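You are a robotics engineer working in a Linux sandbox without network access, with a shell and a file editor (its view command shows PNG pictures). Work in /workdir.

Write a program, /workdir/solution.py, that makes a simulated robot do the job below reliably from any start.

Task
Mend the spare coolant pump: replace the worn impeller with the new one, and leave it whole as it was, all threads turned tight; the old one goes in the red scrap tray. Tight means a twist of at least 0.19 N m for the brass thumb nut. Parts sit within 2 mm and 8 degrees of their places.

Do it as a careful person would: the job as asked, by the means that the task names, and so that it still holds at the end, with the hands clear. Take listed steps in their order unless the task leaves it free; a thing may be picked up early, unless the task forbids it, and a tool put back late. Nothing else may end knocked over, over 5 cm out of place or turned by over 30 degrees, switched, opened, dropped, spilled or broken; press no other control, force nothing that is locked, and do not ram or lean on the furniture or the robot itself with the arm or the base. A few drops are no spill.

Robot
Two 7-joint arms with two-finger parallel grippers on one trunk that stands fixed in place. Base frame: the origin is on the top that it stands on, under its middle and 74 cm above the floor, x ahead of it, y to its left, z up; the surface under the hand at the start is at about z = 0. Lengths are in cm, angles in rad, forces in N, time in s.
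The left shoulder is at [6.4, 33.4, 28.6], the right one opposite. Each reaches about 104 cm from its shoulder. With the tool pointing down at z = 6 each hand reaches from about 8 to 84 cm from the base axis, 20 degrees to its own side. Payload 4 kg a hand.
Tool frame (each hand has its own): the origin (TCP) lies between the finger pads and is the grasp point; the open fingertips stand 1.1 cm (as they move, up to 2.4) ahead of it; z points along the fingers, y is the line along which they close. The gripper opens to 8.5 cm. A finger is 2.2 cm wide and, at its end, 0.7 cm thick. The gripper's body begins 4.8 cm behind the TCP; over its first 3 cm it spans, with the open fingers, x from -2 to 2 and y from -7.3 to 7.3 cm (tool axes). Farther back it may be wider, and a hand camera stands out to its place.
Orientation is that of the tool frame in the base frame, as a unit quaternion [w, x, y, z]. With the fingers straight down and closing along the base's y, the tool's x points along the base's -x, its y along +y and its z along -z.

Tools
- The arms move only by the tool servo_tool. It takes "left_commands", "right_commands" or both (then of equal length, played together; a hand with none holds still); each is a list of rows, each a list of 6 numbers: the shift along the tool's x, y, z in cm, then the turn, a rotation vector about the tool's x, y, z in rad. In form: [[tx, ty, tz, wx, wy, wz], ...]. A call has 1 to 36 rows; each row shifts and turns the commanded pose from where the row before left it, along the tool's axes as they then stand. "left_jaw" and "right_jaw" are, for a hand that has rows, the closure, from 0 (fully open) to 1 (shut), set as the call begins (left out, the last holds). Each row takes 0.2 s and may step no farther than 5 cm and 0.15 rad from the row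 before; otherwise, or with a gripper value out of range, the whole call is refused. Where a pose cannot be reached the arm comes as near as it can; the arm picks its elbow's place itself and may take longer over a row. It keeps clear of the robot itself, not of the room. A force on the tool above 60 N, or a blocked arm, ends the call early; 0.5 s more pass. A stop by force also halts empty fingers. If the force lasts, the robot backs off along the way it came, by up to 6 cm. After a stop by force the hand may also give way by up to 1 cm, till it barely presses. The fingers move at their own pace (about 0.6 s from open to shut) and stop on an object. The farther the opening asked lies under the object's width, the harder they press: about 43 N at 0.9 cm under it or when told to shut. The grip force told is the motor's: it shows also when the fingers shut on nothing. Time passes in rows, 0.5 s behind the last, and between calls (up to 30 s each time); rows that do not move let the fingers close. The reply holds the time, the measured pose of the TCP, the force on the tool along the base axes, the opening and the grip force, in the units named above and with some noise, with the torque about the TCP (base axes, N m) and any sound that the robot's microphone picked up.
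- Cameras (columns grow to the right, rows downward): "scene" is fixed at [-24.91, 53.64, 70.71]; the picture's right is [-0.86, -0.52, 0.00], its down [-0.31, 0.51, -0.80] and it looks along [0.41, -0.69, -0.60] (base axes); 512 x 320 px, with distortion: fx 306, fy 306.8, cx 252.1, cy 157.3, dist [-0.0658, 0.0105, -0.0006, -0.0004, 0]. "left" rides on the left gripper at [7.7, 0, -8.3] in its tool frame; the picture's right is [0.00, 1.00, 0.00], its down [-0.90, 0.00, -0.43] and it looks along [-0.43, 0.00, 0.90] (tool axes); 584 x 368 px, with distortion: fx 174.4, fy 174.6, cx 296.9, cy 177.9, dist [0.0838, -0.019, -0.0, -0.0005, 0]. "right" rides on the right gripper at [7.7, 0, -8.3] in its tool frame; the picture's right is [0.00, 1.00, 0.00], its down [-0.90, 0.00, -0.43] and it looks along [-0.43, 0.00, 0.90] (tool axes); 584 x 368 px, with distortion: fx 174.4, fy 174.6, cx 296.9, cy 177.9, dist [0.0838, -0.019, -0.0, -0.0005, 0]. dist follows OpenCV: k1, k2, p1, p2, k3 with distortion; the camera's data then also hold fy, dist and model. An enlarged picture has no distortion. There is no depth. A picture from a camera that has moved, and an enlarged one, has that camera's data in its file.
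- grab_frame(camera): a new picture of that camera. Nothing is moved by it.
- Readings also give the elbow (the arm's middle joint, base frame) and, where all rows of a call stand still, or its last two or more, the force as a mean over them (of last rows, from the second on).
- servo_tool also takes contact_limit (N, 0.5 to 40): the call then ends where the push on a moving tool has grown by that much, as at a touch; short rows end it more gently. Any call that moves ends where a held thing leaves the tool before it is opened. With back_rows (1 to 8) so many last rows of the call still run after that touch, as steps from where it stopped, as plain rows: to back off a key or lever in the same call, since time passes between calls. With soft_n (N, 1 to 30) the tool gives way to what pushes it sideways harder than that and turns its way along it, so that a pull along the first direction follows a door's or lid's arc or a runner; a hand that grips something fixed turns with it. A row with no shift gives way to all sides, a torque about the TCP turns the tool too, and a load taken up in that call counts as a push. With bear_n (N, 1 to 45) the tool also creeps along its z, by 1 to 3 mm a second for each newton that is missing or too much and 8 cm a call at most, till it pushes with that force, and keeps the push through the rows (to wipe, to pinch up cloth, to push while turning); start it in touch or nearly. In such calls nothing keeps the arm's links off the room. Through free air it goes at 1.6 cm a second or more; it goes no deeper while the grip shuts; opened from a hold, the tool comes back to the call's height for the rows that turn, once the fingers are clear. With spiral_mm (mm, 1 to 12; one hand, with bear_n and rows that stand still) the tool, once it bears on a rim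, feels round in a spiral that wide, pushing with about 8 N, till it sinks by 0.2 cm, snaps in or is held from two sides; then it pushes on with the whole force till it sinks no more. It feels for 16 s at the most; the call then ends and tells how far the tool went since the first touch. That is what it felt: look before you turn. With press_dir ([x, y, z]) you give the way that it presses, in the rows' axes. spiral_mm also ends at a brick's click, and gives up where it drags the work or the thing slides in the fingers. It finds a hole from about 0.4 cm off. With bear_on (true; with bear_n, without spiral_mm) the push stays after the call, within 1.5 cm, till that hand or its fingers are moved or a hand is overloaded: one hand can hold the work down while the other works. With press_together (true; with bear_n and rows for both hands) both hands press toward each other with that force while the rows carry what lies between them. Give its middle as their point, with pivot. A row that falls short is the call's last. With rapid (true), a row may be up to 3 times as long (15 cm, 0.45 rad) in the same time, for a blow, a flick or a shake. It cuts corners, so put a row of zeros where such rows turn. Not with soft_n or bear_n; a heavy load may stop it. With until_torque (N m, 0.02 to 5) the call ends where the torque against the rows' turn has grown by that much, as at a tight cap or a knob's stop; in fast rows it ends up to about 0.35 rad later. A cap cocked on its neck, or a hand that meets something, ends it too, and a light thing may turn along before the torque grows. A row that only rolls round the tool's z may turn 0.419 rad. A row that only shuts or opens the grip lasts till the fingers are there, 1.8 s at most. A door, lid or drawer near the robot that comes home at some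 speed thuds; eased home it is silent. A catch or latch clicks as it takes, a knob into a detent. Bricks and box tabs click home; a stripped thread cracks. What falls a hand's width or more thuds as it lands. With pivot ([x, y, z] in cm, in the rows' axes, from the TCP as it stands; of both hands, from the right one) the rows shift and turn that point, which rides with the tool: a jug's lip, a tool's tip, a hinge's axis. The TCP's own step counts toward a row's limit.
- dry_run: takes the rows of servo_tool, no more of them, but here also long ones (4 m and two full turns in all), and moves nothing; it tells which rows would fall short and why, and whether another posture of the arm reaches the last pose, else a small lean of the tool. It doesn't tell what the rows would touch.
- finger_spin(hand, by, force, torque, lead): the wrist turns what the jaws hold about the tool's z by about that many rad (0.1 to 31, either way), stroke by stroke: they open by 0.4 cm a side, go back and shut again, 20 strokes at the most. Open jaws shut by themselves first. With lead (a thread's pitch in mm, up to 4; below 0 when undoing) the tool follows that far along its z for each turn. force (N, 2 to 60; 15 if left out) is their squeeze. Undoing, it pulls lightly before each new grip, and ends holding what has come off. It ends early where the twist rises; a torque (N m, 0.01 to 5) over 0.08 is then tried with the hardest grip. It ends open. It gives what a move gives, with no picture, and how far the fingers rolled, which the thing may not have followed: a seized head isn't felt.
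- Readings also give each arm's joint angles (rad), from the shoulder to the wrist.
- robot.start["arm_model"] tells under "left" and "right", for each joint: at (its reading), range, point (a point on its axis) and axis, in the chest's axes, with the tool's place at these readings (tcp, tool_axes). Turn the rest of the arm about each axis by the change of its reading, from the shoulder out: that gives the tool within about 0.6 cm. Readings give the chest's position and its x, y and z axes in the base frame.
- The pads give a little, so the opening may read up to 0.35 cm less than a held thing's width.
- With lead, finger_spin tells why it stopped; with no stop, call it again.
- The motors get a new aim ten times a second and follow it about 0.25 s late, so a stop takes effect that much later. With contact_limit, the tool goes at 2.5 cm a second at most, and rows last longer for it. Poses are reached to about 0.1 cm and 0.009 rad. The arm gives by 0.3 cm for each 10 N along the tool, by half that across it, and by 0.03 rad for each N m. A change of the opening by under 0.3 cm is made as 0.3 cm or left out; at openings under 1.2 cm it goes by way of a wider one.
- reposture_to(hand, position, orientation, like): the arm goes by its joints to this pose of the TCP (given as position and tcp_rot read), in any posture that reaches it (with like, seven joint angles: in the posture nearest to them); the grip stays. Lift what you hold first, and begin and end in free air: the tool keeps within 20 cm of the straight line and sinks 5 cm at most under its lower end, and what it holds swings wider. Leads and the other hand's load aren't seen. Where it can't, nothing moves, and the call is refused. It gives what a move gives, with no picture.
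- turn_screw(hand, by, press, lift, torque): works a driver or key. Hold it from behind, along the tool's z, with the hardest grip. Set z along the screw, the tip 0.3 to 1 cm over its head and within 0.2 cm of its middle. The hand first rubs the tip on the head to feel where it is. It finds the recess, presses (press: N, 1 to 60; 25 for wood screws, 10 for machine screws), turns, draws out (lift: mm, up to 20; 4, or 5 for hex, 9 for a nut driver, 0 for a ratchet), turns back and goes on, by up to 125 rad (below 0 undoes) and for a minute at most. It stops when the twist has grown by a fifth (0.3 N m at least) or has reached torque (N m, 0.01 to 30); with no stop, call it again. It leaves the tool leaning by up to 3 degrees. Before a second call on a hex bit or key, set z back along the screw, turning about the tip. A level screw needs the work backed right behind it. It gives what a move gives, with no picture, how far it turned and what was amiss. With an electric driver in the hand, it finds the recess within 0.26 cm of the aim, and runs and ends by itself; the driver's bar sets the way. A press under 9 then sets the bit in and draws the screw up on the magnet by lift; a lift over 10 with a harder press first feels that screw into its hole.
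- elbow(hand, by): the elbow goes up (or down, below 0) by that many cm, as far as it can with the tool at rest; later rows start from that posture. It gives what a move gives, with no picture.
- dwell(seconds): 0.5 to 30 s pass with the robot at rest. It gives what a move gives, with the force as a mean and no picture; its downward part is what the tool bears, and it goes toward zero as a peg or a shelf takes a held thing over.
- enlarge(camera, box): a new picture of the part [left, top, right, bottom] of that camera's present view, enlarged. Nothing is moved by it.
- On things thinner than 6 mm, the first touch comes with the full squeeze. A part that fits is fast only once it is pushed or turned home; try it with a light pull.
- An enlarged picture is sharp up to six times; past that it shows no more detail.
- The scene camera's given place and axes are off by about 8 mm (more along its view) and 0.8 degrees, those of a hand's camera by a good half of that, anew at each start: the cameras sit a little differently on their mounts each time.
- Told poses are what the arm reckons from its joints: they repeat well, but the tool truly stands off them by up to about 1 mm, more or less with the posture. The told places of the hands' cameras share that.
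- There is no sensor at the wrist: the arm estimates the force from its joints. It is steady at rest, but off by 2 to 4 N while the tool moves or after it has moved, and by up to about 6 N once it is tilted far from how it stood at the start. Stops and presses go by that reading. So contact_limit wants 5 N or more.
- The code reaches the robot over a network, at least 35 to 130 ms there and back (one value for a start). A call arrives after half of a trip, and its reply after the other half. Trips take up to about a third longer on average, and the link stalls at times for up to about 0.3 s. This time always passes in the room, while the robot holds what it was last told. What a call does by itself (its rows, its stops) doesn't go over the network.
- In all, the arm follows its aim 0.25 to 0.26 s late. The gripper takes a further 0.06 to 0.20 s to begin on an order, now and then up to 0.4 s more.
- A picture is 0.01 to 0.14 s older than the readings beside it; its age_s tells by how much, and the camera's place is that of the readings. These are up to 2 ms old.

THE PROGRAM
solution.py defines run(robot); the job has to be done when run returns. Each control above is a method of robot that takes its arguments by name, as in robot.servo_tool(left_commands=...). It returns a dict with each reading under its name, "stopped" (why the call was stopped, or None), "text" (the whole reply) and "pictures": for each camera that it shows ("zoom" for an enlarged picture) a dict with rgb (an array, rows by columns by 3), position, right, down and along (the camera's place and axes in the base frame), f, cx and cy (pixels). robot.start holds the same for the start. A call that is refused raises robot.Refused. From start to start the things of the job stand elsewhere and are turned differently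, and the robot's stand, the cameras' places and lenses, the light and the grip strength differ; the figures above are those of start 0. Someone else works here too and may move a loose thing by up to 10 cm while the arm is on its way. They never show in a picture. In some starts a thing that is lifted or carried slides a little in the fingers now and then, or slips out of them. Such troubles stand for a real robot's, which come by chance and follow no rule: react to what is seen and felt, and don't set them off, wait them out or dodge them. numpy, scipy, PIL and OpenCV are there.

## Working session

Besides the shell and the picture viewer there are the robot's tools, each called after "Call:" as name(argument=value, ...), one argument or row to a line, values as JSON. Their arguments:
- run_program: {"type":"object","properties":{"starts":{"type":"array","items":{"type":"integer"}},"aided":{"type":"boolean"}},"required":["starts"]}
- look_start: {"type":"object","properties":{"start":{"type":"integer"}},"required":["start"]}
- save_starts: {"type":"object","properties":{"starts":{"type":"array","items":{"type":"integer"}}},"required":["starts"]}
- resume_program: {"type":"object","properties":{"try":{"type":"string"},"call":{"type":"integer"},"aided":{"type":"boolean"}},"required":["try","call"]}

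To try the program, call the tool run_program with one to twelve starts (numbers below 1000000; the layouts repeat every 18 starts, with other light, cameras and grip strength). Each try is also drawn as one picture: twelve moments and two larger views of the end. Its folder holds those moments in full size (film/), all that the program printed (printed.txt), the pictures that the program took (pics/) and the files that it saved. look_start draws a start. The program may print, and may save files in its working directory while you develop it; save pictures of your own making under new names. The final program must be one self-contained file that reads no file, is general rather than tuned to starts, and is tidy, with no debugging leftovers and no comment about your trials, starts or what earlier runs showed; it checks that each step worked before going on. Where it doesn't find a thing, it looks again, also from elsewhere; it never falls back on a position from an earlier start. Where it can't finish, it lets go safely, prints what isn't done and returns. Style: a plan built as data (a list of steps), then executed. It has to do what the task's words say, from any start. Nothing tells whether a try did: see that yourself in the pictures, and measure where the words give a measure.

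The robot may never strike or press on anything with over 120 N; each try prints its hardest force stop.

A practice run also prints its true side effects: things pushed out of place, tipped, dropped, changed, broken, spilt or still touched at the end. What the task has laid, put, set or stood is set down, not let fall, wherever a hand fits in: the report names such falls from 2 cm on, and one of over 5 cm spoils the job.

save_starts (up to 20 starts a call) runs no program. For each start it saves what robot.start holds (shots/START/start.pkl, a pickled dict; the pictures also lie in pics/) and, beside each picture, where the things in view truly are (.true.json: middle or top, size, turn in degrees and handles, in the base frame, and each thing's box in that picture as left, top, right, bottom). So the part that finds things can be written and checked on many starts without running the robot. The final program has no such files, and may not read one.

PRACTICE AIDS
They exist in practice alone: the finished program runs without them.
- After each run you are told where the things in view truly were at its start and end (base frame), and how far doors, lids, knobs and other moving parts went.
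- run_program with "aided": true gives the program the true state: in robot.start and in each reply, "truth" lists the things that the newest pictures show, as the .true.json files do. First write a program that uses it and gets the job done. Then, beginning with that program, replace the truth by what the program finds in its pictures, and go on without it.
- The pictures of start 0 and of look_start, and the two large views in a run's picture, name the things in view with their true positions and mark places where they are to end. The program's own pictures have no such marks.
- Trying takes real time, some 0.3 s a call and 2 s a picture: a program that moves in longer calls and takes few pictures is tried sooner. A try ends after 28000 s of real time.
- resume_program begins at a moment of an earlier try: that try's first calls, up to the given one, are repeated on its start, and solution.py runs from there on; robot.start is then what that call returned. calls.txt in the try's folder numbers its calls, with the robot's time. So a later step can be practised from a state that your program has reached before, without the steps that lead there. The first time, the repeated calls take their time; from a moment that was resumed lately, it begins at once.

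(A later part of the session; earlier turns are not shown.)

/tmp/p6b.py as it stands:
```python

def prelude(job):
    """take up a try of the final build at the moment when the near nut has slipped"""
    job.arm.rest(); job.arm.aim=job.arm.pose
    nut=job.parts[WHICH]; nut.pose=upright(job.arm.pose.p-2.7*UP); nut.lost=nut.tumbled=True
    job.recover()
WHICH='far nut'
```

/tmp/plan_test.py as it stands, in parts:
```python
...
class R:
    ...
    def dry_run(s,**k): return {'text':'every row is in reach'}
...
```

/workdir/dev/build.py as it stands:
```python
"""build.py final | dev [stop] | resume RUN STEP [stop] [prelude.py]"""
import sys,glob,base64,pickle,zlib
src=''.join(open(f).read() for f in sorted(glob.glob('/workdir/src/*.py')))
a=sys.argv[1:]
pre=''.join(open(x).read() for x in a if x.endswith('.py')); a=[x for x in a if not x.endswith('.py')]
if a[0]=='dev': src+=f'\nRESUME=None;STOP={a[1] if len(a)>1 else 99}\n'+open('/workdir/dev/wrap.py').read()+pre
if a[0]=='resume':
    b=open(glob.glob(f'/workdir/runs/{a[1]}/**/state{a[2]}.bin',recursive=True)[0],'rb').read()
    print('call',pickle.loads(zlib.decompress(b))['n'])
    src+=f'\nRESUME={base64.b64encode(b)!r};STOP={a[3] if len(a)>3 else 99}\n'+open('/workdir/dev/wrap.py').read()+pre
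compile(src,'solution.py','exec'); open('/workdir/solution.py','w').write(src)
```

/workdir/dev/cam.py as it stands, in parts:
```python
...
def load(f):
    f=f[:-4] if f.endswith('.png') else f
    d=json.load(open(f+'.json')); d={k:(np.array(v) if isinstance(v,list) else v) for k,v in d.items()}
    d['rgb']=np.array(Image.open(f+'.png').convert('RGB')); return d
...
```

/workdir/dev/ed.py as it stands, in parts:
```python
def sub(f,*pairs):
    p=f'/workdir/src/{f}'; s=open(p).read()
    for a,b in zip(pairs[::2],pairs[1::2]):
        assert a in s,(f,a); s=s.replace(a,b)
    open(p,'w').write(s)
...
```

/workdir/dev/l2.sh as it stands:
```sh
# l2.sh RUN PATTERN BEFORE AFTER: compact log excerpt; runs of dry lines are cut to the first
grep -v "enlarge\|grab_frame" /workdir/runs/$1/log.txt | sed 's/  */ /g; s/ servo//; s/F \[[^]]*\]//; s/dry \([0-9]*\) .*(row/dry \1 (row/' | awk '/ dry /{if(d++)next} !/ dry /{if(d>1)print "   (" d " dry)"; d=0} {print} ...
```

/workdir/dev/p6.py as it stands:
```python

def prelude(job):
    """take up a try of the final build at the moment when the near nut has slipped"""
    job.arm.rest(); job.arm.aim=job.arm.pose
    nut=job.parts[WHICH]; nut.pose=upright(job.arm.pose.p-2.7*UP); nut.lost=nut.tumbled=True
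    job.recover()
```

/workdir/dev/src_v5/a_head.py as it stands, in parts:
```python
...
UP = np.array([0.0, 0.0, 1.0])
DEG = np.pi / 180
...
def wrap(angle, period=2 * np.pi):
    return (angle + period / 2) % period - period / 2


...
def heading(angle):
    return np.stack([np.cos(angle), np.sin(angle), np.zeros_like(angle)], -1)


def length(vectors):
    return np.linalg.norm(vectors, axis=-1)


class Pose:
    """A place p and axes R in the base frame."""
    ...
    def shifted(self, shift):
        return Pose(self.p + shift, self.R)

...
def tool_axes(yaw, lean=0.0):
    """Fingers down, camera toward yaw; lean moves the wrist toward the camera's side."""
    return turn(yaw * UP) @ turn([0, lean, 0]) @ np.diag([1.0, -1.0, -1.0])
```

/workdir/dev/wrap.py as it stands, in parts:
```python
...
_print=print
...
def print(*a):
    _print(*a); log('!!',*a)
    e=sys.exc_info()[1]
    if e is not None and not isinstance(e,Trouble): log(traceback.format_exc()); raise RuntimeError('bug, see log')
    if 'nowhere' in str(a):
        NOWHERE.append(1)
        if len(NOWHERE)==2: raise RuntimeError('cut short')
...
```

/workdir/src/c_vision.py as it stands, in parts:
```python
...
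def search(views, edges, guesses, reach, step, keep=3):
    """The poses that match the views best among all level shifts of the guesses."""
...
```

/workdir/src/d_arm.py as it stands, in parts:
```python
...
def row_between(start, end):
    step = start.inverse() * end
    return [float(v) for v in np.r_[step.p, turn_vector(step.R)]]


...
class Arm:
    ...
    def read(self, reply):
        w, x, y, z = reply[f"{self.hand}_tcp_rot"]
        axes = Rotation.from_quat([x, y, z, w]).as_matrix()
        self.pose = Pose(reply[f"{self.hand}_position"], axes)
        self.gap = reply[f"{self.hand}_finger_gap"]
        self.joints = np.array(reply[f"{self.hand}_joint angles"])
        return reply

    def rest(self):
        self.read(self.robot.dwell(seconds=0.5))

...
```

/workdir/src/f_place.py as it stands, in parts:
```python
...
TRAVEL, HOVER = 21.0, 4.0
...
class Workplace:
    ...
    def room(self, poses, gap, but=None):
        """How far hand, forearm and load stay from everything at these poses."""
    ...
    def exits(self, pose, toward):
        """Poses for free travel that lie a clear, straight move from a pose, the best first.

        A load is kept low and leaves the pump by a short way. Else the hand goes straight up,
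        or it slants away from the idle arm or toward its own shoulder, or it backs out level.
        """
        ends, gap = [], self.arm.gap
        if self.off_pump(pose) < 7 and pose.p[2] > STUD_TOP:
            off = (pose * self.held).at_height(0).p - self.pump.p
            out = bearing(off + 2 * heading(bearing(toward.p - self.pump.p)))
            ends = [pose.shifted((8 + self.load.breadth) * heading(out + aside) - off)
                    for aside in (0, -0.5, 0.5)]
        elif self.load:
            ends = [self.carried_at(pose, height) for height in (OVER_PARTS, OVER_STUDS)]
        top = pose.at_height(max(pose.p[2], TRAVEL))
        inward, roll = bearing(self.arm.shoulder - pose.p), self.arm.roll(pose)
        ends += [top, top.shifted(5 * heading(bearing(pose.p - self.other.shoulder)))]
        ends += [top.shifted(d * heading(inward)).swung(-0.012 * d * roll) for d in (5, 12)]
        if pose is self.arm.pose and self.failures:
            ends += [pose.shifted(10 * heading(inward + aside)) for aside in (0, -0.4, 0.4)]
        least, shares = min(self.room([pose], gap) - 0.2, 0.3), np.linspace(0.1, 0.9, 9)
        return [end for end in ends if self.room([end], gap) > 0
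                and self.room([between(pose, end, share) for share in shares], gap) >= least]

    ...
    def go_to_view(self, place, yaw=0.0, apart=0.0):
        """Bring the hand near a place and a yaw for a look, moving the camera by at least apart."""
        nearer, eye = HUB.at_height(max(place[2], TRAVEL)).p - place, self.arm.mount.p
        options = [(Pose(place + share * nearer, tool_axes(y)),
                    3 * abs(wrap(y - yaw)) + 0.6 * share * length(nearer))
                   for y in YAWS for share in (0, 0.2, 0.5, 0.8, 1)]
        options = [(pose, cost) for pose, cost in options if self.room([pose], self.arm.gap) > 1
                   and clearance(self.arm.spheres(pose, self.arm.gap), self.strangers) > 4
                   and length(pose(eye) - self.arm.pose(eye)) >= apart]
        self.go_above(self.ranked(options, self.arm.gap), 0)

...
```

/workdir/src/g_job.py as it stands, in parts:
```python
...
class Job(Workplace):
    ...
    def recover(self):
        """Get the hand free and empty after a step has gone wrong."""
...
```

```bash
cd /workdir; W=170 sh dev/l2.sh 052_start5 "nowhere" 2 60
```

```text
 #401 dry 20 (row 1: the arm would meet the other arm; short by 10.9 cm and 0.0 rad; another posture of the arm reaches the last pose)
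   (444 dry)
!! screw the far nut tight: the far nut is nowhere to be seen
 #845 t1213.5 l 1 [ 20.96 -31.57 10.07] y-126.4 t0.4  g 6.33 0 e50 q-0.2,0.2 
 #846 t1214.2 l 10 [ 20.96 -31.57 10.07] y-126.4 t0.4  g 6.33 0 e50 q-0.2,0.2 
 #847 dry 20 (row 1: the arm would meet the other arm; short by 10.9 cm and 0.0 rad; another posture of the arm reaches the last pose)
   (592 dry)
!! screw the far nut tight: the far nut is nowhere to be seen
```

```bash
cd /workdir; grep " dry " runs/052_start5/log.txt | sed -n '445,453p' | sed 's/dry \([0-9]*\) .*(row/dry \1 (row/' | cut -c1-150
```

```text
  #847 dry 20 (row 1: the arm would meet the other arm; short by 10.9 cm and 0.0 rad; another posture of the arm reaches the last pose)
  #848 dry 20 (row 1: the arm would meet the other arm; short by 12.0 cm and 0.052 rad; another posture of the arm reaches the last pose)
  #849 dry 20 (row 1: the arm would meet the other arm; short by 16.2 cm and 0.122 rad; another posture of the arm reaches the last pose)
  #850 dry 26 (row 1: the arm would meet the other arm; short by 10.0 cm and 0.0 rad; another posture of the arm reaches the last pose)
  #851 dry 18 (row 1: the arm would meet the other arm; short by 10.9 cm and 0.0 rad; another posture of the arm reaches the last pose)
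  #852 dry 18 (row 1: the arm would meet the other arm; short by 12.0 cm and 0.052 rad; another posture of the arm reaches the last pose)
  #853 dry 18 (row 1: the arm would meet the other arm; short by 16.2 cm and 0.122 rad; another posture of the arm reaches the last pose)
  #854 dry 24 (row 1: the arm would meet the other arm; short by 10.0 cm and 0.0 rad; another posture of the arm reaches the last pose)
  #855 dry 24 (row 1: the arm would meet the other arm; short by 10.9 cm and 0.0 rad; another posture of the arm reaches the last pose)
```

```bash
cd /workdir; python3 - <<'E'
exec(open('dev/ed.py').read())
sub('f_place.py','''        if pose is self.arm.pose and self.failures:
            ends += [pose.shifted(10 * heading(inward + aside)) for aside in (0, -0.4, 0.4)]
''','''        if pose is self.arm.pose and length((pose.p - self.other.shoulder)[:2]) < 20:
            ends += [pose.shifted(9 * heading(inward + aside)) for aside in (0, -0.3, 0.3)]
''',
'''        or it slants away from the idle arm or toward its own shoulder, or it backs out level.
''','''        or it slants away from the idle arm or toward its own shoulder. From close beside the
        idle arm it may also back out level.
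''')
E
python3 dev/build.py resume 048_start5 13 14 /tmp/p6b.py
```

```text
call 397
```

Call:
resume_program(
  try="048_start5",
  call=544,
  aided=true,
)

```text
start 5: the program ran to its end; ended at 1393 s after 1485 calls; force stops 0; side effects: none; picture: runs/053_start5/film.png
truly, at the start (base frame, cm): new impeller middle [18.1, -29.4, 1.3], turned -167.0 degrees; pump cover middle [11.2, -10.0, 12.7], turned -90.0 degrees; brass thumb nut middle [11.2, -4.2, 12.5], turned -90.0 degrees; brass thumb nut middle [11.2, -15.8, 12.5], turned -90.0 degrees; red scrap tray top [6.9, 17.8, 0.4], turned -95.0 degrees; leaflet middle [42.7, -35.4, 13.3], turned -72.0 degrees
truly, at the end (base frame, cm): pump cover middle [11.2, -10.1, 12.7], turned -90.0 degrees; brass thumb nut middle [13.3, 0.6, 0.8], turned 39.0 degrees; brass thumb nut middle [21.2, -31.3, 0.8], turned -122.0 degrees; worn impeller middle [7.2, 17.5, 1.7], turned -150.0 degrees; red scrap tray top [6.9, 17.8, 0.4], turned -95.0 degrees; leaflet middle [42.7, -35.4, 13.3], turned -72.0 degrees
screw the far nut tight: the far nut is nowhere to be seen
screw the far nut tight: the far nut is nowhere to be seen
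DEV STOP cut short
```

```bash
cd /workdir; grep " dry " runs/053_start5/log.txt | sed -n '1,7p' | sed 's/dry \([0-9]*\) .*(row/dry \1 (row/' | cut -c1-150; grep -v " dry " runs/053_start5/log.txt | cut -c1-150
cat > /tmp/p7.py <<'E'

def prelude(job):
    job.arm.rest(); job.arm.aim=job.arm.pose
    def probe():
        P=job.arm.pose
        for a in range(0,360,30):
            t=job.arm.robot.dry_run(left_commands=[row_between(P,P.shifted(9*heading(a*DEG)))])['text']
            m=re.search(r'short by ([\d.]+)',t); _print(a,m.group(1) if m else 'ok','%.1f'%job.room([P.shifted(d*heading(a*DEG)) for d in (3,6,9)],job.arm.gap),end=' | ')
        _print()
    probe(); job.recover(); probe(); _print(job.other.joints,job.other.facing)
E
python3 dev/build.py resume 048_start5 13 13 /tmp/p7.py
```

```text
  #401 dry 20 (row 1: the arm would meet the other arm; short by 10.9 cm and 0.0 rad; another posture of the arm reaches the last pose)
  #402 dry 20 (row 1: the arm would meet the other arm; short by 12.0 cm and 0.052 rad; another posture of the arm reaches the last pose)
  #403 dry 20 (row 1: the arm would meet the other arm; short by 16.2 cm and 0.122 rad; another posture of the arm reaches the last pose)
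  #404 dry 26 (row 1: the arm would meet the other arm; short by 9.0 cm and 0.0 rad; another posture of the arm reaches the last pose)
  #405 dry 26 (row 1: the arm would meet the other arm; short by 9.0 cm and 0.0 rad; another posture of the arm reaches the last pose)
  #406 dry 18 (row 1: the arm would meet the other arm; short by 10.9 cm and 0.0 rad; another posture of the arm reaches the last pose)
  #407 dry 18 (row 1: the arm would meet the other arm; short by 12.0 cm and 0.052 rad; another posture of the arm reaches the last pose)
  #399 t1146.6 servo l 1 [ 21.02 -31.48   7.41] y-126.4 t0.4 F [ 0.   0.3 -2.9] g 5.04 0 e49 q-0.2,0.2 
  #400 t1148.4 servo l 10 [ 20.98 -31.59  10.08] y-126.4 t0.4 F [ 0.9 -0.4 -5.1] g 5.04 0 e50 q-0.2,0.2 
== step 13 screw the far nut tight at call 400 t 1148.4 cpu 1
!! screw the far nut tight: the far nut is nowhere to be seen
  #1141 t1271.7 servo l 1 [ 20.98 -31.59  10.06] y-126.4 t0.4 F [ 1.  -0.4 -5. ] g 6.33 0 e50 q-0.2,0.2 
  #1142 t1272.5 servo l 10 [ 20.98 -31.59  10.06] y-126.4 t0.4 F [ 1.  -0.3 -5. ] g 6.33 0 e50 q-0.2,0.2 
!! screw the far nut tight: the far nut is nowhere to be seen
call 397
```

Call:
resume_program(
  try="048_start5",
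  call=544,
  aided=true,
)

```text
start 5: the program ran to its end; ended at 1150 s after 27 calls; force stops 0; side effects: none; picture: runs/054_start5/film.png
truly, at the start (base frame, cm): new impeller middle [18.1, -29.4, 1.3], turned -167.0 degrees; pump cover middle [11.2, -10.0, 12.7], turned -90.0 degrees; brass thumb nut middle [11.2, -4.2, 12.5], turned -90.0 degrees; brass thumb nut middle [11.2, -15.8, 12.5], turned -90.0 degrees; red scrap tray top [6.9, 17.8, 0.4], turned -95.0 degrees; leaflet middle [42.7, -35.4, 13.3], turned -72.0 degrees
truly, at the end (base frame, cm): pump cover middle [11.2, -10.1, 12.7], turned -90.0 degrees; brass thumb nut middle [13.3, 0.6, 0.8], turned 39.0 degrees; brass thumb nut middle [21.2, -31.3, 0.8], turned -122.0 degrees; worn impeller middle [7.2, 17.5, 1.7], turned -150.0 degrees; red scrap tray top [6.9, 17.8, 0.4], turned -95.0 degrees; leaflet middle [42.7, -35.4, 13.3], turned -72.0 degrees
0 ok -4.8 | 30 ok -4.9 | 60 ok -2.5 | 90 ok 1.5 | 120 4.1 -0.4 | 150 6.2 -4.3 | 180 6.3 -5.4 | 210 6.6 -3.2 | 240 5.8 -inf | 270 2.3 -inf | 300 2.2 -inf | 330 ok -inf | 
0 ok -4.7 | 30 ok -4.9 | 60 ok -2.5 | 90 9.0 1.6 | 120 9.0 -0.4 | 150 9.0 -4.3 | 180 9.0 -5.3 | 210 9.0 -3.2 | 240 9.0 -inf | 270 2.8 -inf | 300 2.5 -inf | 330 ok -inf | 
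[ 1.33 -0.26  1.52  0.65  0.01  1.9  -2.6 ] 1.3352765192096188
done
```

```bash
cd /workdir; (grep -v "job.recover" dev/p6.py; echo "WHICH='far nut'") > /tmp/p6b.py; python3 dev/build.py resume 048_start5 13 14 /tmp/p6b.py
```

```text
call 397
```

Call:
resume_program(
  try="048_start5",
  call=544,
  aided=true,
)

```text
start 5: the program ran to its end; ended at 1669 s after 277 calls; force stops 0; side effects: none; picture: runs/055_start5/film.png
truly, at the start (base frame, cm): new impeller middle [18.1, -29.4, 1.3], turned -167.0 degrees; pump cover middle [11.2, -10.0, 12.7], turned -90.0 degrees; brass thumb nut middle [11.2, -4.2, 12.5], turned -90.0 degrees; brass thumb nut middle [11.2, -15.8, 12.5], turned -90.0 degrees; red scrap tray top [6.9, 17.8, 0.4], turned -95.0 degrees; leaflet middle [42.7, -35.4, 13.3], turned -72.0 degrees
truly, at the end (base frame, cm): pump cover middle [11.2, -10.1, 12.7], turned -90.0 degrees; brass thumb nut middle [13.3, 0.6, 0.8], turned 39.0 degrees; brass thumb nut middle [21.2, -31.3, 0.8], turned -122.0 degrees; worn impeller middle [7.2, 17.5, 1.7], turned -150.0 degrees; red scrap tray top [6.9, 17.8, 0.4], turned -95.0 degrees; red scrap tray middle [6.9, 17.8, 1.5], turned -95.0 degrees; leaflet middle [42.7, -35.4, 13.3], turned -72.0 degrees
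screw the far nut tight: the far nut is nowhere to be seen
screw the far nut tight: the far nut is nowhere to be seen
DEV STOP cut short
```

```bash
cd /workdir; sed 's/  */ /g; s/ servo//; s/F \[[^]]*\]//; s/dry \([0-9]*\) .*(row/dry \1 (row/' runs/055_start5/log.txt | awk '/ dry /{if(d++)next} !/ dry /{if(d>1)print "   (" d " dry)"; d=0} {print}' | cut -c1-140 | head -48
```

```text
== step 13 screw the far nut tight at call 398 t 1145.6 cpu 0
 #399 dry 20 (row 1: the arm would meet the other arm; short by 11.0 cm and 0.0 rad; another posture of the arm reaches the last pose)
   (4 dry)
 #404 t1152.5 l 27 [ 20.78 -25.39 27.06] y0.1 t0.3  g 3.71 0 e59 q0.2,-0.1 
 #405 grab_frame pic0
 #407 enlarge pic1
 any 1 far nut [ 21.24 -31.23 1.36] t2 sup 0.82
 #409 t1158.0 l 8 [20.33 -6.23 18.73] y-0.1 t0.1  g 3.71 0 e67 q0.2,-0.1 
 #411 enlarge pic2
 #413 t1163.0 l 15 [20.21 -6.32 18.68] y-90.1 t0.4  g 3.71 0 e68 q-0.1,0.1 
 #415 enlarge pic3
 any 2 far nut [ 21.54 -29.92 2.13] t1 sup 0.32
 examine far nut [ 21.14 -31.39 0.5 ] -> None true [([13.3, 0.6, 0.8], 39.0, 0), ([21.2, -31.3, 0.8], -122.0, 0)]
 #417 enlarge pic4
 any 1 far nut [ 37.73 -26.17 0.9 ] t0 sup 0.00
 examine far nut [ 38.99 -25.36 0.5 ] -> None true [([13.3, 0.6, 0.8], 39.0, 0), ([21.2, -31.3, 0.8], -122.0, 0)]
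 #419 t1180.8 l 15 [ 20.81 -25.16 27.05] y-179.8 t0.3  g 3.71 0 e59 q-0.4,0.3 
 #420 grab_frame pic5
 #422 enlarge pic6
 any 1 far nut [ 20.97 -31.22 2.11] t4 sup 0.94
 #424 t1186.8 l 8 [20.32 -6.3 18.7 ] y179.8 t0.1  g 3.71 0 e67 q-0.5,0.2 
 #426 enlarge pic7
 #428 t1191.8 l 15 [20.26 -6.38 18.7 ] y-90.2 t0.2  g 3.71 0 e67 q-0.1,0.1 
 #430 enlarge pic8
 any 2 far nut [ 21.29 -31.58 0.66] t1 sup 0.36
 examine far nut [ 21.24 -31.65 0.5 ] -> None true [([13.3, 0.6, 0.8], 39.0, 0), ([21.2, -31.3, 0.8], -122.0, 0)]
 #432 enlarge pic9
 any 1 far nut [ 44.72 -26.71 0.9 ] t0 sup 0.00
 examine far nut [ 46.09 -25.91 0.5 ] -> None true [([13.3, 0.6, 0.8], 39.0, 0), ([21.2, -31.3, 0.8], -122.0, 0)]
 #434 enlarge pic10
 any 1 far nut [ 45.72 -59.8 0.9 ] t0 sup 0.00
 examine far nut [ 47.11 -59.51 0.5 ] -> None true [([13.3, 0.6, 0.8], 39.0, 0), ([21.2, -31.3, 0.8], -122.0, 0)]
 #436 t1210.2 l 5 [ 20.97 -13.44 26.98] y-89.9 t0.2  g 3.71 0 e66 q-0.1,0.1 
 #437 grab_frame pic11
 #439 enlarge pic12
 any 1 far nut [ 21.17 -31.1 2.14] t16 sup 0.91
 #441 t1215.3 l 5 [20.27 -6.24 18.73] y-89.8 t0.2  g 3.71 0 e68 q-0.1,0.1 
 #443 enlarge pic13
 #445 t1220.3 l 15 [20.33 -6.27 18.74] y-0.0 t0.3  g 3.71 0 e68 q0.2,-0.1 
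 #447 enlarge pic14
 any 2 far nut [ 21.47 -30.04 2.03] t0 sup 0.32
 examine far nut [ 21.27 -31.37 0.5 ] -> None true [([13.3, 0.6, 0.8], 39.0, 0), ([21.2, -31.3, 0.8], -122.0, 0)]
 #449 enlarge pic15
 any 1 far nut [ 41.55 -28.41 0.9 ] t0 sup 0.00
 examine far nut [ 42.76 -27.75 0.5 ] -> None true [([13.3, 0.6, 0.8], 39.0, 0), ([21.2, -31.3, 0.8], -122.0, 0)]
 #451 enlarge pic16
 any 1 far nut [-53.43 28.44 0.9 ] t0 sup 0.00
 examine far nut [-53.68 29.97 0.5 ] -> None true [([13.3, 0.6, 0.8], 39.0, 0), ([21.2, -31.3, 0.8], -122.0, 0)]
```

```bash
cd /workdir; python3 - <<'E'
exec(open('dev/ed.py').read())
sub('f_place.py','''        options = [(Pose(place + share * nearer, tool_axes(y)),
                    3 * abs(wrap(y - yaw)) + 0.6 * share * length(nearer))
                   for y in YAWS for share in (0, 0.2, 0.5, 0.8, 1)]
''','''        rises = np.arange(0, max(1, TRAVEL + 5 - place[2]), 8)
        options = [(Pose(place + share * nearer + rise * UP, tool_axes(y)),
                    3 * abs(wrap(y - yaw)) + 0.6 * share * length(nearer) + 0.4 * rise)
                   for y, share, rise in product(YAWS, (0, 0.2, 0.5, 0.8, 1), rises)]
''')
E
python3 dev/build.py resume 048_start5 13 14 /tmp/p6b.py
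```

```text
call 397
```

Call:
resume_program(
  try="048_start5",
  call=544,
  aided=true,
)

```text
start 5: the program ran to its end; ended at 1377 s after 105 calls; force stops 0; side effects: none; picture: runs/056_start5/film.png
truly, at the start (base frame, cm): new impeller middle [18.1, -29.4, 1.3], turned -167.0 degrees; pump cover middle [11.2, -10.0, 12.7], turned -90.0 degrees; brass thumb nut middle [11.2, -4.2, 12.5], turned -90.0 degrees; brass thumb nut middle [11.2, -15.8, 12.5], turned -90.0 degrees; red scrap tray top [6.9, 17.8, 0.4], turned -95.0 degrees; leaflet middle [42.7, -35.4, 13.3], turned -72.0 degrees
truly, at the end (base frame, cm): pump cover middle [11.2, -10.1, 12.7], turned -90.0 degrees; brass thumb nut middle [13.3, 0.6, 0.8], turned 39.0 degrees; brass thumb nut middle [11.2, -15.8, 12.4], turned -81.0 degrees; worn impeller middle [7.2, 17.5, 1.7], turned -150.0 degrees; red scrap tray top [6.9, 17.8, 0.4], turned -95.0 degrees; leaflet middle [42.7, -35.4, 13.3], turned -72.0 degrees; red scrap tray middle [6.9, 17.8, 1.5], turned -95.0 degrees
done
```

```bash
cd /workdir; python3 dev/build.py final; python3 dev/lint.py; rm -rf dev/src_v6; cp -r src dev/src_v6; cp solution.py dev/final_v6.py; wc -l solution.py
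```

```text
unused []
strainer_edges {'eye'}
pump_outline {'eye'}
tray_edges {'eye'}
undefined {'trouble'}
1683 solution.py
```

Call:
run_program(
  starts=[300,301,302,303,304,305,306,307,308,309,310,311],
)

```text
start 300: the program ran to its end; ended at 966 s after 443 calls; force stops 0; side effects: none; picture: runs/057_start300/film.png
truly, at the start (base frame, cm): new impeller middle [23.4, 55.1, 1.3], turned 110.0 degrees; pump cover middle [13.8, 20.0, 12.7], turned 90.0 degrees; brass thumb nut middle [13.8, 14.2, 12.5], turned 90.0 degrees; brass thumb nut middle [13.8, 25.8, 12.5], turned 90.0 degrees; red scrap tray top [18.7, -5.3, 0.4], turned 61.0 degrees
truly, at the end (base frame, cm): new impeller middle [13.8, 20.0, 10.6], turned 90.0 degrees; pump cover middle [13.8, 20.0, 12.7], turned 90.0 degrees; brass thumb nut middle [13.8, 14.2, 12.4], turned 45.0 degrees; brass thumb nut middle [13.8, 25.8, 12.4], turned 141.0 degrees; worn impeller middle [19.3, -4.6, 1.7], turned 90.0 degrees; red scrap tray top [18.7, -5.3, 0.4], turned 61.0 degrees; red scrap tray middle [18.7, -5.3, 1.5], turned 61.0 degrees
The pump is mended.

start 301: the program ran to its end; ended at 773 s after 370 calls; force stops 0; side effects: none; picture: runs/057_start301/film.png
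truly, at the start (base frame, cm): new impeller middle [22.9, 29.9, 1.3], turned 145.0 degrees; pump cover middle [13.8, 15.0, 12.7], turned 90.0 degrees; brass thumb nut middle [13.8, 9.2, 12.5], turned 90.0 degrees; brass thumb nut middle [13.8, 20.8, 12.5], turned 90.0 degrees; red scrap tray top [13.7, -11.6, 0.4], turned 88.0 degrees
truly, at the end (base frame, cm): new impeller middle [13.8, 15.0, 10.6], turned -180.0 degrees; pump cover middle [13.9, 15.0, 12.7], turned 90.0 degrees; brass thumb nut middle [13.8, 9.2, 12.4], turned -69.0 degrees; brass thumb nut middle [13.8, 20.8, 12.4], turned 40.0 degrees; worn impeller middle [14.5, -11.5, 1.7], turned 90.0 degrees; red scrap tray top [13.7, -11.6, 0.4], turned 88.0 degrees; red scrap tray middle [13.7, -11.6, 1.5], turned 88.0 degrees
The pump is mended.

start 302: the program ran to its end; ended at 789 s after 356 calls; force stops 0; side effects: none; picture: runs/057_start302/film.png
truly, at the start (base frame, cm): new impeller middle [18.2, 22.9, 1.3], turned 50.0 degrees; pump cover middle [13.8, 5.0, 12.7], turned 90.0 degrees; brass thumb nut middle [13.8, -0.8, 12.5], turned 90.0 degrees; brass thumb nut middle [13.8, 10.8, 12.5], turned 90.0 degrees; red scrap tray top [20.3, -15.5, 0.4], turned 93.0 degrees; red scrap tray middle [20.3, -15.5, 1.5], turned 93.0 degrees
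truly, at the end (base frame, cm): new impeller middle [13.8, 5.0, 10.6], turned 91.0 degrees; pump cover middle [13.8, 5.0, 12.7], turned 90.0 degrees; brass thumb nut middle [13.8, -0.8, 12.4], turned -108.0 degrees; brass thumb nut middle [13.8, 10.8, 12.4], turned 13.0 degrees; worn impeller middle [20.8, -15.5, 1.7], turned 90.0 degrees; red scrap tray top [20.3, -15.5, 0.4], turned 93.0 degrees; red scrap tray middle [20.3, -15.5, 1.5], turned 93.0 degrees
The pump is mended.

start 303: the program ran to its end; ended at 821 s after 402 calls; force stops 0; side effects: none; picture: runs/057_start303/film.png
truly, at the start (base frame, cm): new impeller middle [22.6, 28.1, 1.3], turned 41.0 degrees; pump cover middle [13.8, 15.0, 12.7], turned 90.0 degrees; brass thumb nut middle [13.8, 9.2, 12.5], turned 90.0 degrees; brass thumb nut middle [13.8, 20.8, 12.5], turned 90.0 degrees; red scrap tray top [17.1, -10.3, 0.4], turned 112.0 degrees; red scrap tray middle [17.1, -10.3, 1.5], turned 112.0 degrees
truly, at the end (base frame, cm): new impeller middle [13.8, 15.0, 10.6], turned 90.0 degrees; pump cover middle [13.8, 15.1, 12.7], turned 90.0 degrees; brass thumb nut middle [13.8, 9.2, 12.4], turned 17.0 degrees; brass thumb nut middle [13.8, 20.8, 12.4], turned 58.0 degrees; worn impeller middle [17.2, -10.4, 1.7], turned 90.0 degrees; red scrap tray top [17.1, -10.3, 0.4], turned 112.0 degrees; red scrap tray middle [17.1, -10.3, 1.5], turned 112.0 degrees
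put on the cover: the cover has shifted in the fingers
The pump is mended.

start 304: the program ran to its end; ended at 918 s after 451 calls; force stops 0; side effects: none; picture: runs/057_start304/film.png
truly, at the start (base frame, cm): new impeller middle [23.4, 35.9, 1.3], turned 172.0 degrees; pump cover middle [13.8, 15.0, 12.7], turned 90.0 degrees; brass thumb nut middle [13.8, 9.2, 12.5], turned 90.0 degrees; brass thumb nut middle [13.8, 20.8, 12.5], turned 90.0 degrees; red scrap tray top [18.5, -9.6, 0.4], turned 62.0 degrees; red scrap tray middle [18.5, -9.6, 1.5], turned 62.0 degrees
truly, at the end (base frame, cm): new impeller middle [13.8, 15.0, 10.6], turned -179.0 degrees; pump cover middle [13.8, 15.1, 12.7], turned 90.0 degrees; brass thumb nut middle [13.8, 9.2, 12.4], turned -29.0 degrees; brass thumb nut middle [13.8, 20.8, 12.4], turned 60.0 degrees; worn impeller middle [18.9, -9.4, 1.7], turned 90.0 degrees; red scrap tray top [18.5, -9.6, 0.4], turned 62.0 degrees; red scrap tray middle [18.5, -9.6, 1.5], turned 62.0 degrees
pull off the shaft cap: the cap slipped out of the fingers
fit the new impeller: the fingers did not close on the new impeller
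The pump is mended.

start 305: the program ran to its end; ended at 814 s after 384 calls; force stops 0; side effects: none; picture: runs/057_start305/film.png
truly, at the start (base frame, cm): new impeller middle [17.5, 19.6, 1.3], turned 158.0 degrees; pump cover middle [13.8, 5.0, 12.7], turned 90.0 degrees; brass thumb nut middle [13.8, -0.8, 12.5], turned 90.0 degrees; brass thumb nut middle [13.8, 10.8, 12.5], turned 90.0 degrees; red scrap tray top [17.8, -18.5, 0.4], turned 72.0 degrees
truly, at the end (base frame, cm): new impeller middle [13.8, 5.0, 10.6], turned -180.0 degrees; pump cover middle [13.8, 5.0, 12.7], turned 90.0 degrees; brass thumb nut middle [13.8, -0.8, 12.4], turned 12.0 degrees; brass thumb nut middle [13.8, 10.8, 12.4], turned 15.0 degrees; worn impeller middle [17.9, -18.4, 1.7], turned 120.0 degrees; red scrap tray top [17.8, -18.5, 0.4], turned 72.0 degrees; red scrap tray middle [17.8, -18.5, 1.5], turned 72.0 degrees
The pump is mended.

start 306: the program ran to its end; ended at 763 s after 358 calls; force stops 0; side effects: none; picture: runs/057_start306/film.png
truly, at the start (base frame, cm): new impeller middle [15.1, -25.6, 1.3], turned 58.0 degrees; pump cover middle [11.2, -10.0, 12.7], turned -90.0 degrees; brass thumb nut middle [11.2, -4.2, 12.5], turned -90.0 degrees; brass thumb nut middle [11.2, -15.8, 12.5], turned -90.0 degrees; leaflet middle [41.6, -38.3, 13.3], turned -105.0 degrees
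truly, at the end (base frame, cm): new impeller middle [11.2, -10.0, 10.6], turned 90.0 degrees; pump cover middle [11.2, -10.1, 12.7], turned -90.0 degrees; white shaft cap middle [11.2, -10.0, 12.6], turned -89.0 degrees; brass thumb nut middle [11.2, -4.2, 12.4], turned -16.0 degrees; brass thumb nut middle [11.2, -15.8, 12.4], turned -29.0 degrees; worn impeller middle [10.2, 16.5, 1.7], turned -150.0 degrees; red scrap tray top [9.4, 17.2, 0.4], turned -83.0 degrees; red scrap tray middle [9.4, 17.2, 1.5], turned -83.0 degrees
The pump is mended.

start 307: the program ran to its end; ended at 764 s after 368 calls; force stops 0; side effects: none; picture: runs/057_start307/film.png
truly, at the start (base frame, cm): pump cover middle [13.8, 15.0, 12.7], turned 90.0 degrees; brass thumb nut middle [13.8, 9.2, 12.5], turned 90.0 degrees; brass thumb nut middle [13.8, 20.8, 12.5], turned 90.0 degrees; red scrap tray top [11.3, -17.0, 0.4], turned 120.0 degrees
truly, at the end (base frame, cm): pump cover middle [13.8, 15.1, 12.7], turned 90.0 degrees; brass thumb nut middle [13.8, 9.2, 12.4], turned 17.0 degrees; brass thumb nut middle [13.8, 20.8, 12.4], turned 59.0 degrees; worn impeller middle [11.9, -17.0, 1.7], turned 150.0 degrees; red scrap tray top [11.3, -17.0, 0.4], turned 120.0 degrees; red scrap tray middle [11.3, -17.0, 1.5], turned 120.0 degrees
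The pump is mended.

start 308: the program ran to its end; ended at 772 s after 364 calls; force stops 0; side effects: none; picture: runs/057_start308/film.png
truly, at the start (base frame, cm): new impeller middle [17.1, 23.7, 1.3], turned -57.0 degrees; pump cover middle [13.8, 5.0, 12.7], turned 90.0 degrees; brass thumb nut middle [13.8, -0.8, 12.5], turned 90.0 degrees; brass thumb nut middle [13.8, 10.8, 12.5], turned 90.0 degrees; red scrap tray top [6.5, -16.7, 0.4], turned 55.0 degrees
truly, at the end (base frame, cm): new impeller middle [13.8, 5.0, 10.6], turned -90.0 degrees; pump cover middle [13.8, 5.0, 12.7], turned 90.0 degrees; brass thumb nut middle [13.8, -0.8, 12.4], turned 17.0 degrees; brass thumb nut middle [13.8, 10.8, 12.4], turned 19.0 degrees; worn impeller middle [6.3, -16.5, 1.7], turned 120.0 degrees; red scrap tray top [6.5, -16.7, 0.4], turned 55.0 degrees; red scrap tray middle [6.5, -16.7, 1.5], turned 55.0 degrees
The pump is mended.

start 309: the program ran to its end; ended at 780 s after 350 calls; force stops 0; side effects: none; picture: runs/057_start309/film.png
truly, at the start (base frame, cm): new impeller middle [25.8, -10.8, 1.3], turned 50.0 degrees; pump cover middle [11.2, -10.0, 12.7], turned -90.0 degrees; brass thumb nut middle [11.2, -4.2, 12.5], turned -90.0 degrees; brass thumb nut middle [11.2, -15.8, 12.5], turned -90.0 degrees; red scrap tray top [21.3, 13.5, 0.4], turned -96.0 degrees; leaflet middle [32.9, -43.3, 13.3], turned -88.0 degrees
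truly, at the end (base frame, cm): new impeller middle [11.2, -10.0, 10.6], turned 0.0 degrees; pump cover middle [11.2, -10.1, 12.7], turned -90.0 degrees; white shaft cap middle [11.2, -10.0, 12.6], turned -90.0 degrees; brass thumb nut middle [11.2, -4.2, 12.4], turned -15.0 degrees; brass thumb nut middle [11.2, -15.8, 12.4], turned -88.0 degrees; worn impeller middle [21.7, 13.5, 1.7], turned -90.0 degrees; red scrap tray top [21.3, 13.5, 0.4], turned -96.0 degrees; red scrap tray middle [21.3, 13.5, 1.5], turned -96.0 degrees
The pump is mended.

start 310: the program ran to its end; ended at 776 s after 356 calls; force stops 0; side effects: none; picture: runs/057_start310/film.png
truly, at the start (base frame, cm): new impeller middle [15.7, -26.3, 1.3], turned 104.0 degrees; pump cover middle [11.2, -10.0, 12.7], turned -90.0 degrees; brass thumb nut middle [11.2, -4.2, 12.5], turned -90.0 degrees; brass thumb nut middle [11.2, -15.8, 12.5], turned -90.0 degrees; red scrap tray top [24.3, 10.6, 0.4], turned -114.0 degrees; leaflet middle [42.0, -31.5, 13.3], turned -110.0 degrees; red scrap tray middle [24.3, 10.6, 1.5], turned -114.0 degrees
truly, at the end (base frame, cm): new impeller middle [11.2, -10.0, 10.6], turned 90.0 degrees; pump cover middle [11.2, -10.1, 12.7], turned -90.0 degrees; white shaft cap middle [11.2, -10.0, 12.6], turned -91.0 degrees; brass thumb nut middle [11.2, -4.2, 12.4], turned -39.0 degrees; brass thumb nut middle [11.2, -15.8, 12.4], turned -15.0 degrees; worn impeller middle [24.5, 10.5, 1.7], turned -90.0 degrees; red scrap tray top [24.3, 10.6, 0.4], turned -114.0 degrees; red scrap tray middle [24.3, 10.6, 1.5], turned -114.0 degrees
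The pump is mended.

start 311: the program ran to its end; ended at 807 s after 369 calls; force stops 0; side effects: none; picture: runs/057_start311/film.png
truly, at the start (base frame, cm): new impeller middle [18.1, -29.4, 1.3], turned -167.0 degrees; pump cover middle [11.2, -10.0, 12.7], turned -90.0 degrees; brass thumb nut middle [11.2, -4.2, 12.5], turned -90.0 degrees; brass thumb nut middle [11.2, -15.8, 12.5], turned -90.0 degrees; red scrap tray top [6.9, 17.8, 0.4], turned -95.0 degrees; leaflet middle [42.7, -35.4, 13.3], turned -72.0 degrees
truly, at the end (base frame, cm): new impeller middle [11.2, -10.0, 10.6], turned 180.0 degrees; pump cover middle [11.2, -10.1, 12.7], turned -90.0 degrees; white shaft cap middle [11.2, -10.0, 12.7], turned -90.0 degrees; brass thumb nut middle [11.2, -4.2, 12.4], turned -18.0 degrees; brass thumb nut middle [11.2, -15.8, 12.4], turned 52.0 degrees; worn impeller middle [7.0, 17.9, 1.7], turned -150.0 degrees; red scrap tray top [6.9, 17.8, 0.4], turned -95.0 degrees; red scrap tray middle [6.9, 17.8, 1.5], turned -95.0 degrees
fit the new impeller: the arm did not get where it was sent
The pump is mended.
```

```bash
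cd /workdir
for f in runs/03[2-6]*/log.txt runs/04[589]*/log.txt; do awk '/== step .* put on the shaft cap/{s=1} /== step .* press the/{s=2} /== step .* put on the cover/{s=0} s&&/inspect cap/{l[s]=$0} END{if(l[2]){sub(/.*true/,"",l[1]); sub(/.*true/,"",l[2]); print l[1], l[2]}}' $f; done | sed -E 's/\[\(\[[-0-9.]+, [-0-9.]+, ([0-9.]+)\], [-0-9.]+, ([0-9]+)\)\]/\1/g' | sort | uniq -c
python3 - <<'E'
import json,glob
from collections import Counter
c=Counter()
for f in glob.glob('/workdir/shots/*/pics/*.true.json'):
    d=json.load(open(f)); d=d if isinstance(d,list) else d.get('things',d)
    for t in d:
        if isinstance(t,dict) and 'cap' in t['name']: c[t.get('centre',t.get('middle',[0,0,0]))[2]]+=1
print(c)
E
grep -h "cap" runs/036*/log.txt | grep "held" | head -3 | cut -c1-160; grep -h -i "snap" runs/036*/log.txt runs/039*/log.txt | sed 's/  */ /g' | cut -c1-150 | head -30; cat dev/inside.py
```

```text
     39  12.7  12.6
Counter()
 #233 t471.5 servo l 31 [ 11.23 -10.07 15.67] y0.1 t0.4 F [-0.7 -0.8 4.8] g 0.0 29 e66 ['heard: snap', 'stopped in row 23 (left hand): the force on th
 #263 t474.1 servo r 31 [ 8.86 10.04 15.71] y0.2 t0.2 F [1.2 1.2 3.3] g 0.0 29 e66 ['heard: snap', 'stopped in row 21 (right hand): the force on the t
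 #230 t472.6 servo r 31 [ 8.8 10.03 15.67] y0.0 t0.2 F [-0.3 0.3 1.2] g 0.0 31 e66 ['heard: snap', 'stopped in row 23 (right hand): the force on the t
 #305 t599.6 servo l 31 [ 11.24 -10.04 15.69] y-0.1 t0.4 F [-1.8 0.3 2.3] g 0.0 39 e66 ['heard: snap', 'stopped in row 23 (left hand): the force on th
 #264 t532.2 servo r 31 [13.77 15.08 15.71] y0.0 t0.6 F [ 0.5 -1. 1.5] g 0.0 35 e60 ['heard: snap', 'stops so far: 1', 'stopped in row 23 (right hand)
 #260 t528.2 servo r 30 [13.81 15.08 15.73] y-0.1 t0.2 F [ 1.2 -0.4 1.8] g 0.0 27 e64 ['heard: snap', 'stopped in row 23 (right hand): the force on th
 #231 t493.0 servo r 30 [13.78 5.1 15.69] y0.2 t0.3 F [-1.5 -0.5 2.2] g 0.0 30 e66 ['heard: snap', 'stopped in row 21 (right hand): the force on the t
 #205 t421.3 servo l 31 [ 11.22 -10.05 15.69] y0.1 t0.3 F [0.4 1.1 2. ] g 0.0 30 e66 ['heard: snap', 'stopped in row 23 (left hand): the force on the 
 #208 t421.8 servo l 30 [ 11.17 -10.07 15.73] y0.2 t0.3 F [-0.7 -2.3 1.4] g 0.0 30 e66 ['heard: snap', 'stopped in row 23 (left hand): the force on th
 #209 t440.1 servo r 30 [13.88 5.07 15.72] y-0.0 t0.3 F [0.3 0. 3.3] g 0.0 29 e68 ['heard: snap', 'stopped in row 22 (right hand): the force on the to
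 #211 t428.9 servo r 30 [13.78 15.05 15.7 ] y0.2 t0.5 F [ 0.4 -1.2 2.1] g 0.0 34 e64 ['heard: snap', 'stopped in row 23 (right hand): the force on the
 #272 t563.8 servo r 30 [13.7 19.98 15.67] y0.2 t0.3 F [-0.1 -0.8 1.8] g 0.0 29 e60 ['heard: snap', 'stopped in row 24 (right hand): the force on the 
 #225 t459.9 servo r 31 [ 8.75 10.02 15.69] y-0.2 t0.2 F [-1.8 -2.5 1.1] g 0.0 42 e66 ['heard: snap', 'stopped in row 21 (right hand): the force on th
 #220 t432.0 servo l 30 [ 11.22 -10.02 15.68] y-0.2 t0.5 F [-0.5 1.8 2.2] g 0.0 34 e66 ['heard: snap', 'stopped in row 21 (left hand): the force on th
 #226 t461.1 servo r 1 [13.83 5.08 14.69] y0.5 t0.2 F [ 1. 1.8 -0.3] g 2.93 0 e67 ['heard: snap']
 #213 t434.0 servo l 30 [ 11.21 -10.08 15.7 ] y0.3 t0.3 F [-0.3 3.3 2.4] g 0.0 39 e66 ['heard: snap', 'stopped in row 22 (left hand): the force on the
 #213 t438.1 servo l 31 [ 11.25 -10.11 15.74] y0.1 t0.5 F [-0.7 -0.5 3.2] g 0.0 32 e61 ['heard: snap', 'stopped in row 22 (left hand): the force on th
 #244 t462.6 servo r 30 [ 8.79 10. 15.71] y-0.2 t0.2 F [ 0.8 -0.5 4.3] g 0.0 31 e66 ['heard: snap', 'stopped in row 23 (right hand): the force on the 
 #212 t442.7 servo r 30 [ 8.86 9.97 15.65] y0.1 t0.3 F [ 0.5 -1.6 1.9] g 0.0 33 e66 ['heard: snap', 'stopped in row 22 (right hand): the force on the 
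 #211 t427.5 servo l 31 [ 11.18 -10.15 15.7 ] y0.2 t0.1 F [0.1 2.6 1.8] g 0.0 31 e66 ['heard: snap', 'stopped in row 23 (left hand): the force on the 
 #235 t467.9 servo l 31 [ 11.13 -10. 15.74] y0.0 t0.0 F [-0.4 0.7 3.2] g 0.0 40 e66 ['heard: snap', 'stopped in row 21 (left hand): the force on the t
 #264 t442.0 servo r 31 [13.73 15.04 15.73] y-0.3 t0.3 F [ 1. -0.1 2.3] g 0.0 36 e64 ['heard: snap', 'stopped in row 23 (right hand): the force on the
 #237 t478.1 servo r 30 [13.86 5.09 15.68] y0.0 t0.1 F [ 0.4 -2.4 0.3] g 0.0 39 e68 ['heard: snap', 'stopped in row 22 (right hand): the force on the 
 #269 t544.6 servo r 30 [13.88 19.99 15.7 ] y-0.1 t0.2 F [0.4 0.2 0.5] g 0.0 35 e61 ['heard: snap', 'stopped in row 24 (right hand): the force on the 
"""Montage of the last picture of the open pump in each try: inside.py RUNGLOB"""
import sys, glob, json, numpy as np, cv2
tiles=[]
for run in sorted(glob.glob('/workdir/runs/'+sys.argv[1])):
    best=None
    for f in sorted(glob.glob(run+'/pics/*_zoom.png')):
        im=cv2.imread(f); h,w=im.shape[:2]
        c=im[h//2-12:h//2+12,w//2-12:w//2+12].reshape(-1,3).mean(0)
        t=np.log(im.astype(np.float32)+4)
        brass=((t[...,1]-t[...,0])>0.5)&((t[...,2]-t[...,1])>0.05)
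        green=((t[...,1]-t[...,2])>0.02)&((t[...,1]-t[...,0])>0.2)
        white=c.min()>70 and np.log(c[1]/c[0])<0.4
        if white and brass[h//4:3*h//4,w//3:2*w//3].mean()>0.15 and green.mean()>0.02: best=(f,im)
    im=cv2.resize(best[1],(390,246)) if best else np.zeros((246,390,3),np.uint8)
    cv2.putText(im,run[-8:]+' '+(best[0].split('/')[-1][:3] if best else ''),(4,18),0,0.6,(255,255,255),2)
    tiles.append(im)
while len(tiles)%4: tiles.append(tiles[0]*0)
cv2.imwrite('/tmp/m.png',np.vstack([np.hstack(tiles[i:i+4]) for i in range(0,len(tiles),4)]))
```

```bash
cd /workdir; grep -n "repos" runs/057_start*/calls.txt | awk -F: '{print $1}' | uniq -c; sed -n '165,250p' runs/057_start311/calls.txt | awk '{printf "%s:%s:%s ", $1,$2,substr($4,1,5)}'
```

```text
      2 runs/057_start300/calls.txt
      1 runs/057_start301/calls.txt
      1 runs/057_start302/calls.txt
      1 runs/057_start303/calls.txt
      1 runs/057_start304/calls.txt
      1 runs/057_start305/calls.txt
      1 runs/057_start306/calls.txt
      1 runs/057_start307/calls.txt
      1 runs/057_start308/calls.txt
      1 runs/057_start309/calls.txt
      1 runs/057_start310/calls.txt
      1 runs/057_start311/calls.txt
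165:373.8:dry_r 166:375.6:servo 167:375.8:grab_ 168:376.6:dry_r 169:377.5:servo 170:383.2:servo 171:384.3:servo 172:385.5:servo 173:386.7:dwell 174:386.8:enlar 175:387.7:dry_r 176:391.1:servo 177:391.3:grab_ 178:392.2:dry_r 179:392.4:dry_r 180:396.0:servo 181:397.1:servo 182:399.9:servo 183:400.2:dry_r 184:400.3:dry_r 185:400.5:dry_r 186:400.6:dry_r 187:400.9:dry_r 188:401.0:dry_r 189:403.6:servo 190:404.8:dwell 191:405.0:enlar 192:407.6:servo 193:408.7:servo 194:409.9:servo 195:410.2:dry_r 196:413.6:servo 197:414.8:dwell 198:414.9:enlar 199:415.9:servo 200:422.2:servo 201:423.3:servo 202:424.5:servo 203:425.7:dwell 204:425.8:enlar 205:426.2:dry_r 206:429.6:servo 207:430.8:dwell 208:430.9:enlar 209:433.6:servo 210:434.6:servo 211:435.9:servo 212:436.1:dry_r 213:439.8:servo 214:440.9:dwell 215:441.1:enlar 216:442.1:servo 217:445.0:servo 218:446.0:servo 219:447.3:servo 220:448.4:dwell 221:448.6:enlar 222:449.8:dwell 223:450.0:enlar 224:450.3:dry_r 225:451.6:servo 226:452.9:servo 227:458.1:servo 228:459.1:servo 229:460.3:servo 230:461.5:dwell 231:461.6:enlar 232:462.0:dry_r 233:464.8:servo 234:466.0:dwell 235:466.2:enlar 236:468.9:servo 237:470.2:servo 238:471.4:servo 239:471.7:dry_r 240:474.9:servo 241:476.1:dwell 242:476.2:enlar 243:477.2:servo 244:482.3:servo 245:483.4:servo 246:484.7:servo 247:485.8:dwell 248:486.0:enlar 249:486.4:dry_r 250:492.0:servo 
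```

```bash
cd /workdir; cat > solution.py <<'E'
def show(r):
    print([l[:230] for l in r['text'].split('\n') if not l.startswith(('right','chest','left_joint','left_elbow','left_tcp','left_finger'))], [t.get('centre') for t in r.get('truth') or [] if 'cap' in t['name']])
def run(robot):
    show(robot.start)
    show(robot.servo_tool(left_commands=[[0,0,-0.8,0,0,0],[0]*6,[0]*6]))
    for lim in (27,35):
        show(robot.servo_tool(left_commands=[[0,0,0.1,0,0,0]]*30,contact_limit=lim))
        show(robot.servo_tool(left_commands=[[0,0,-0.8,0,0,0],[0]*6,[0]*6]))
        r=robot.grab_frame(camera='left'); print([t.get('centre') for t in r.get('truth') or [] if 'cap' in t['name']])
E
```

```text
(no output)
```

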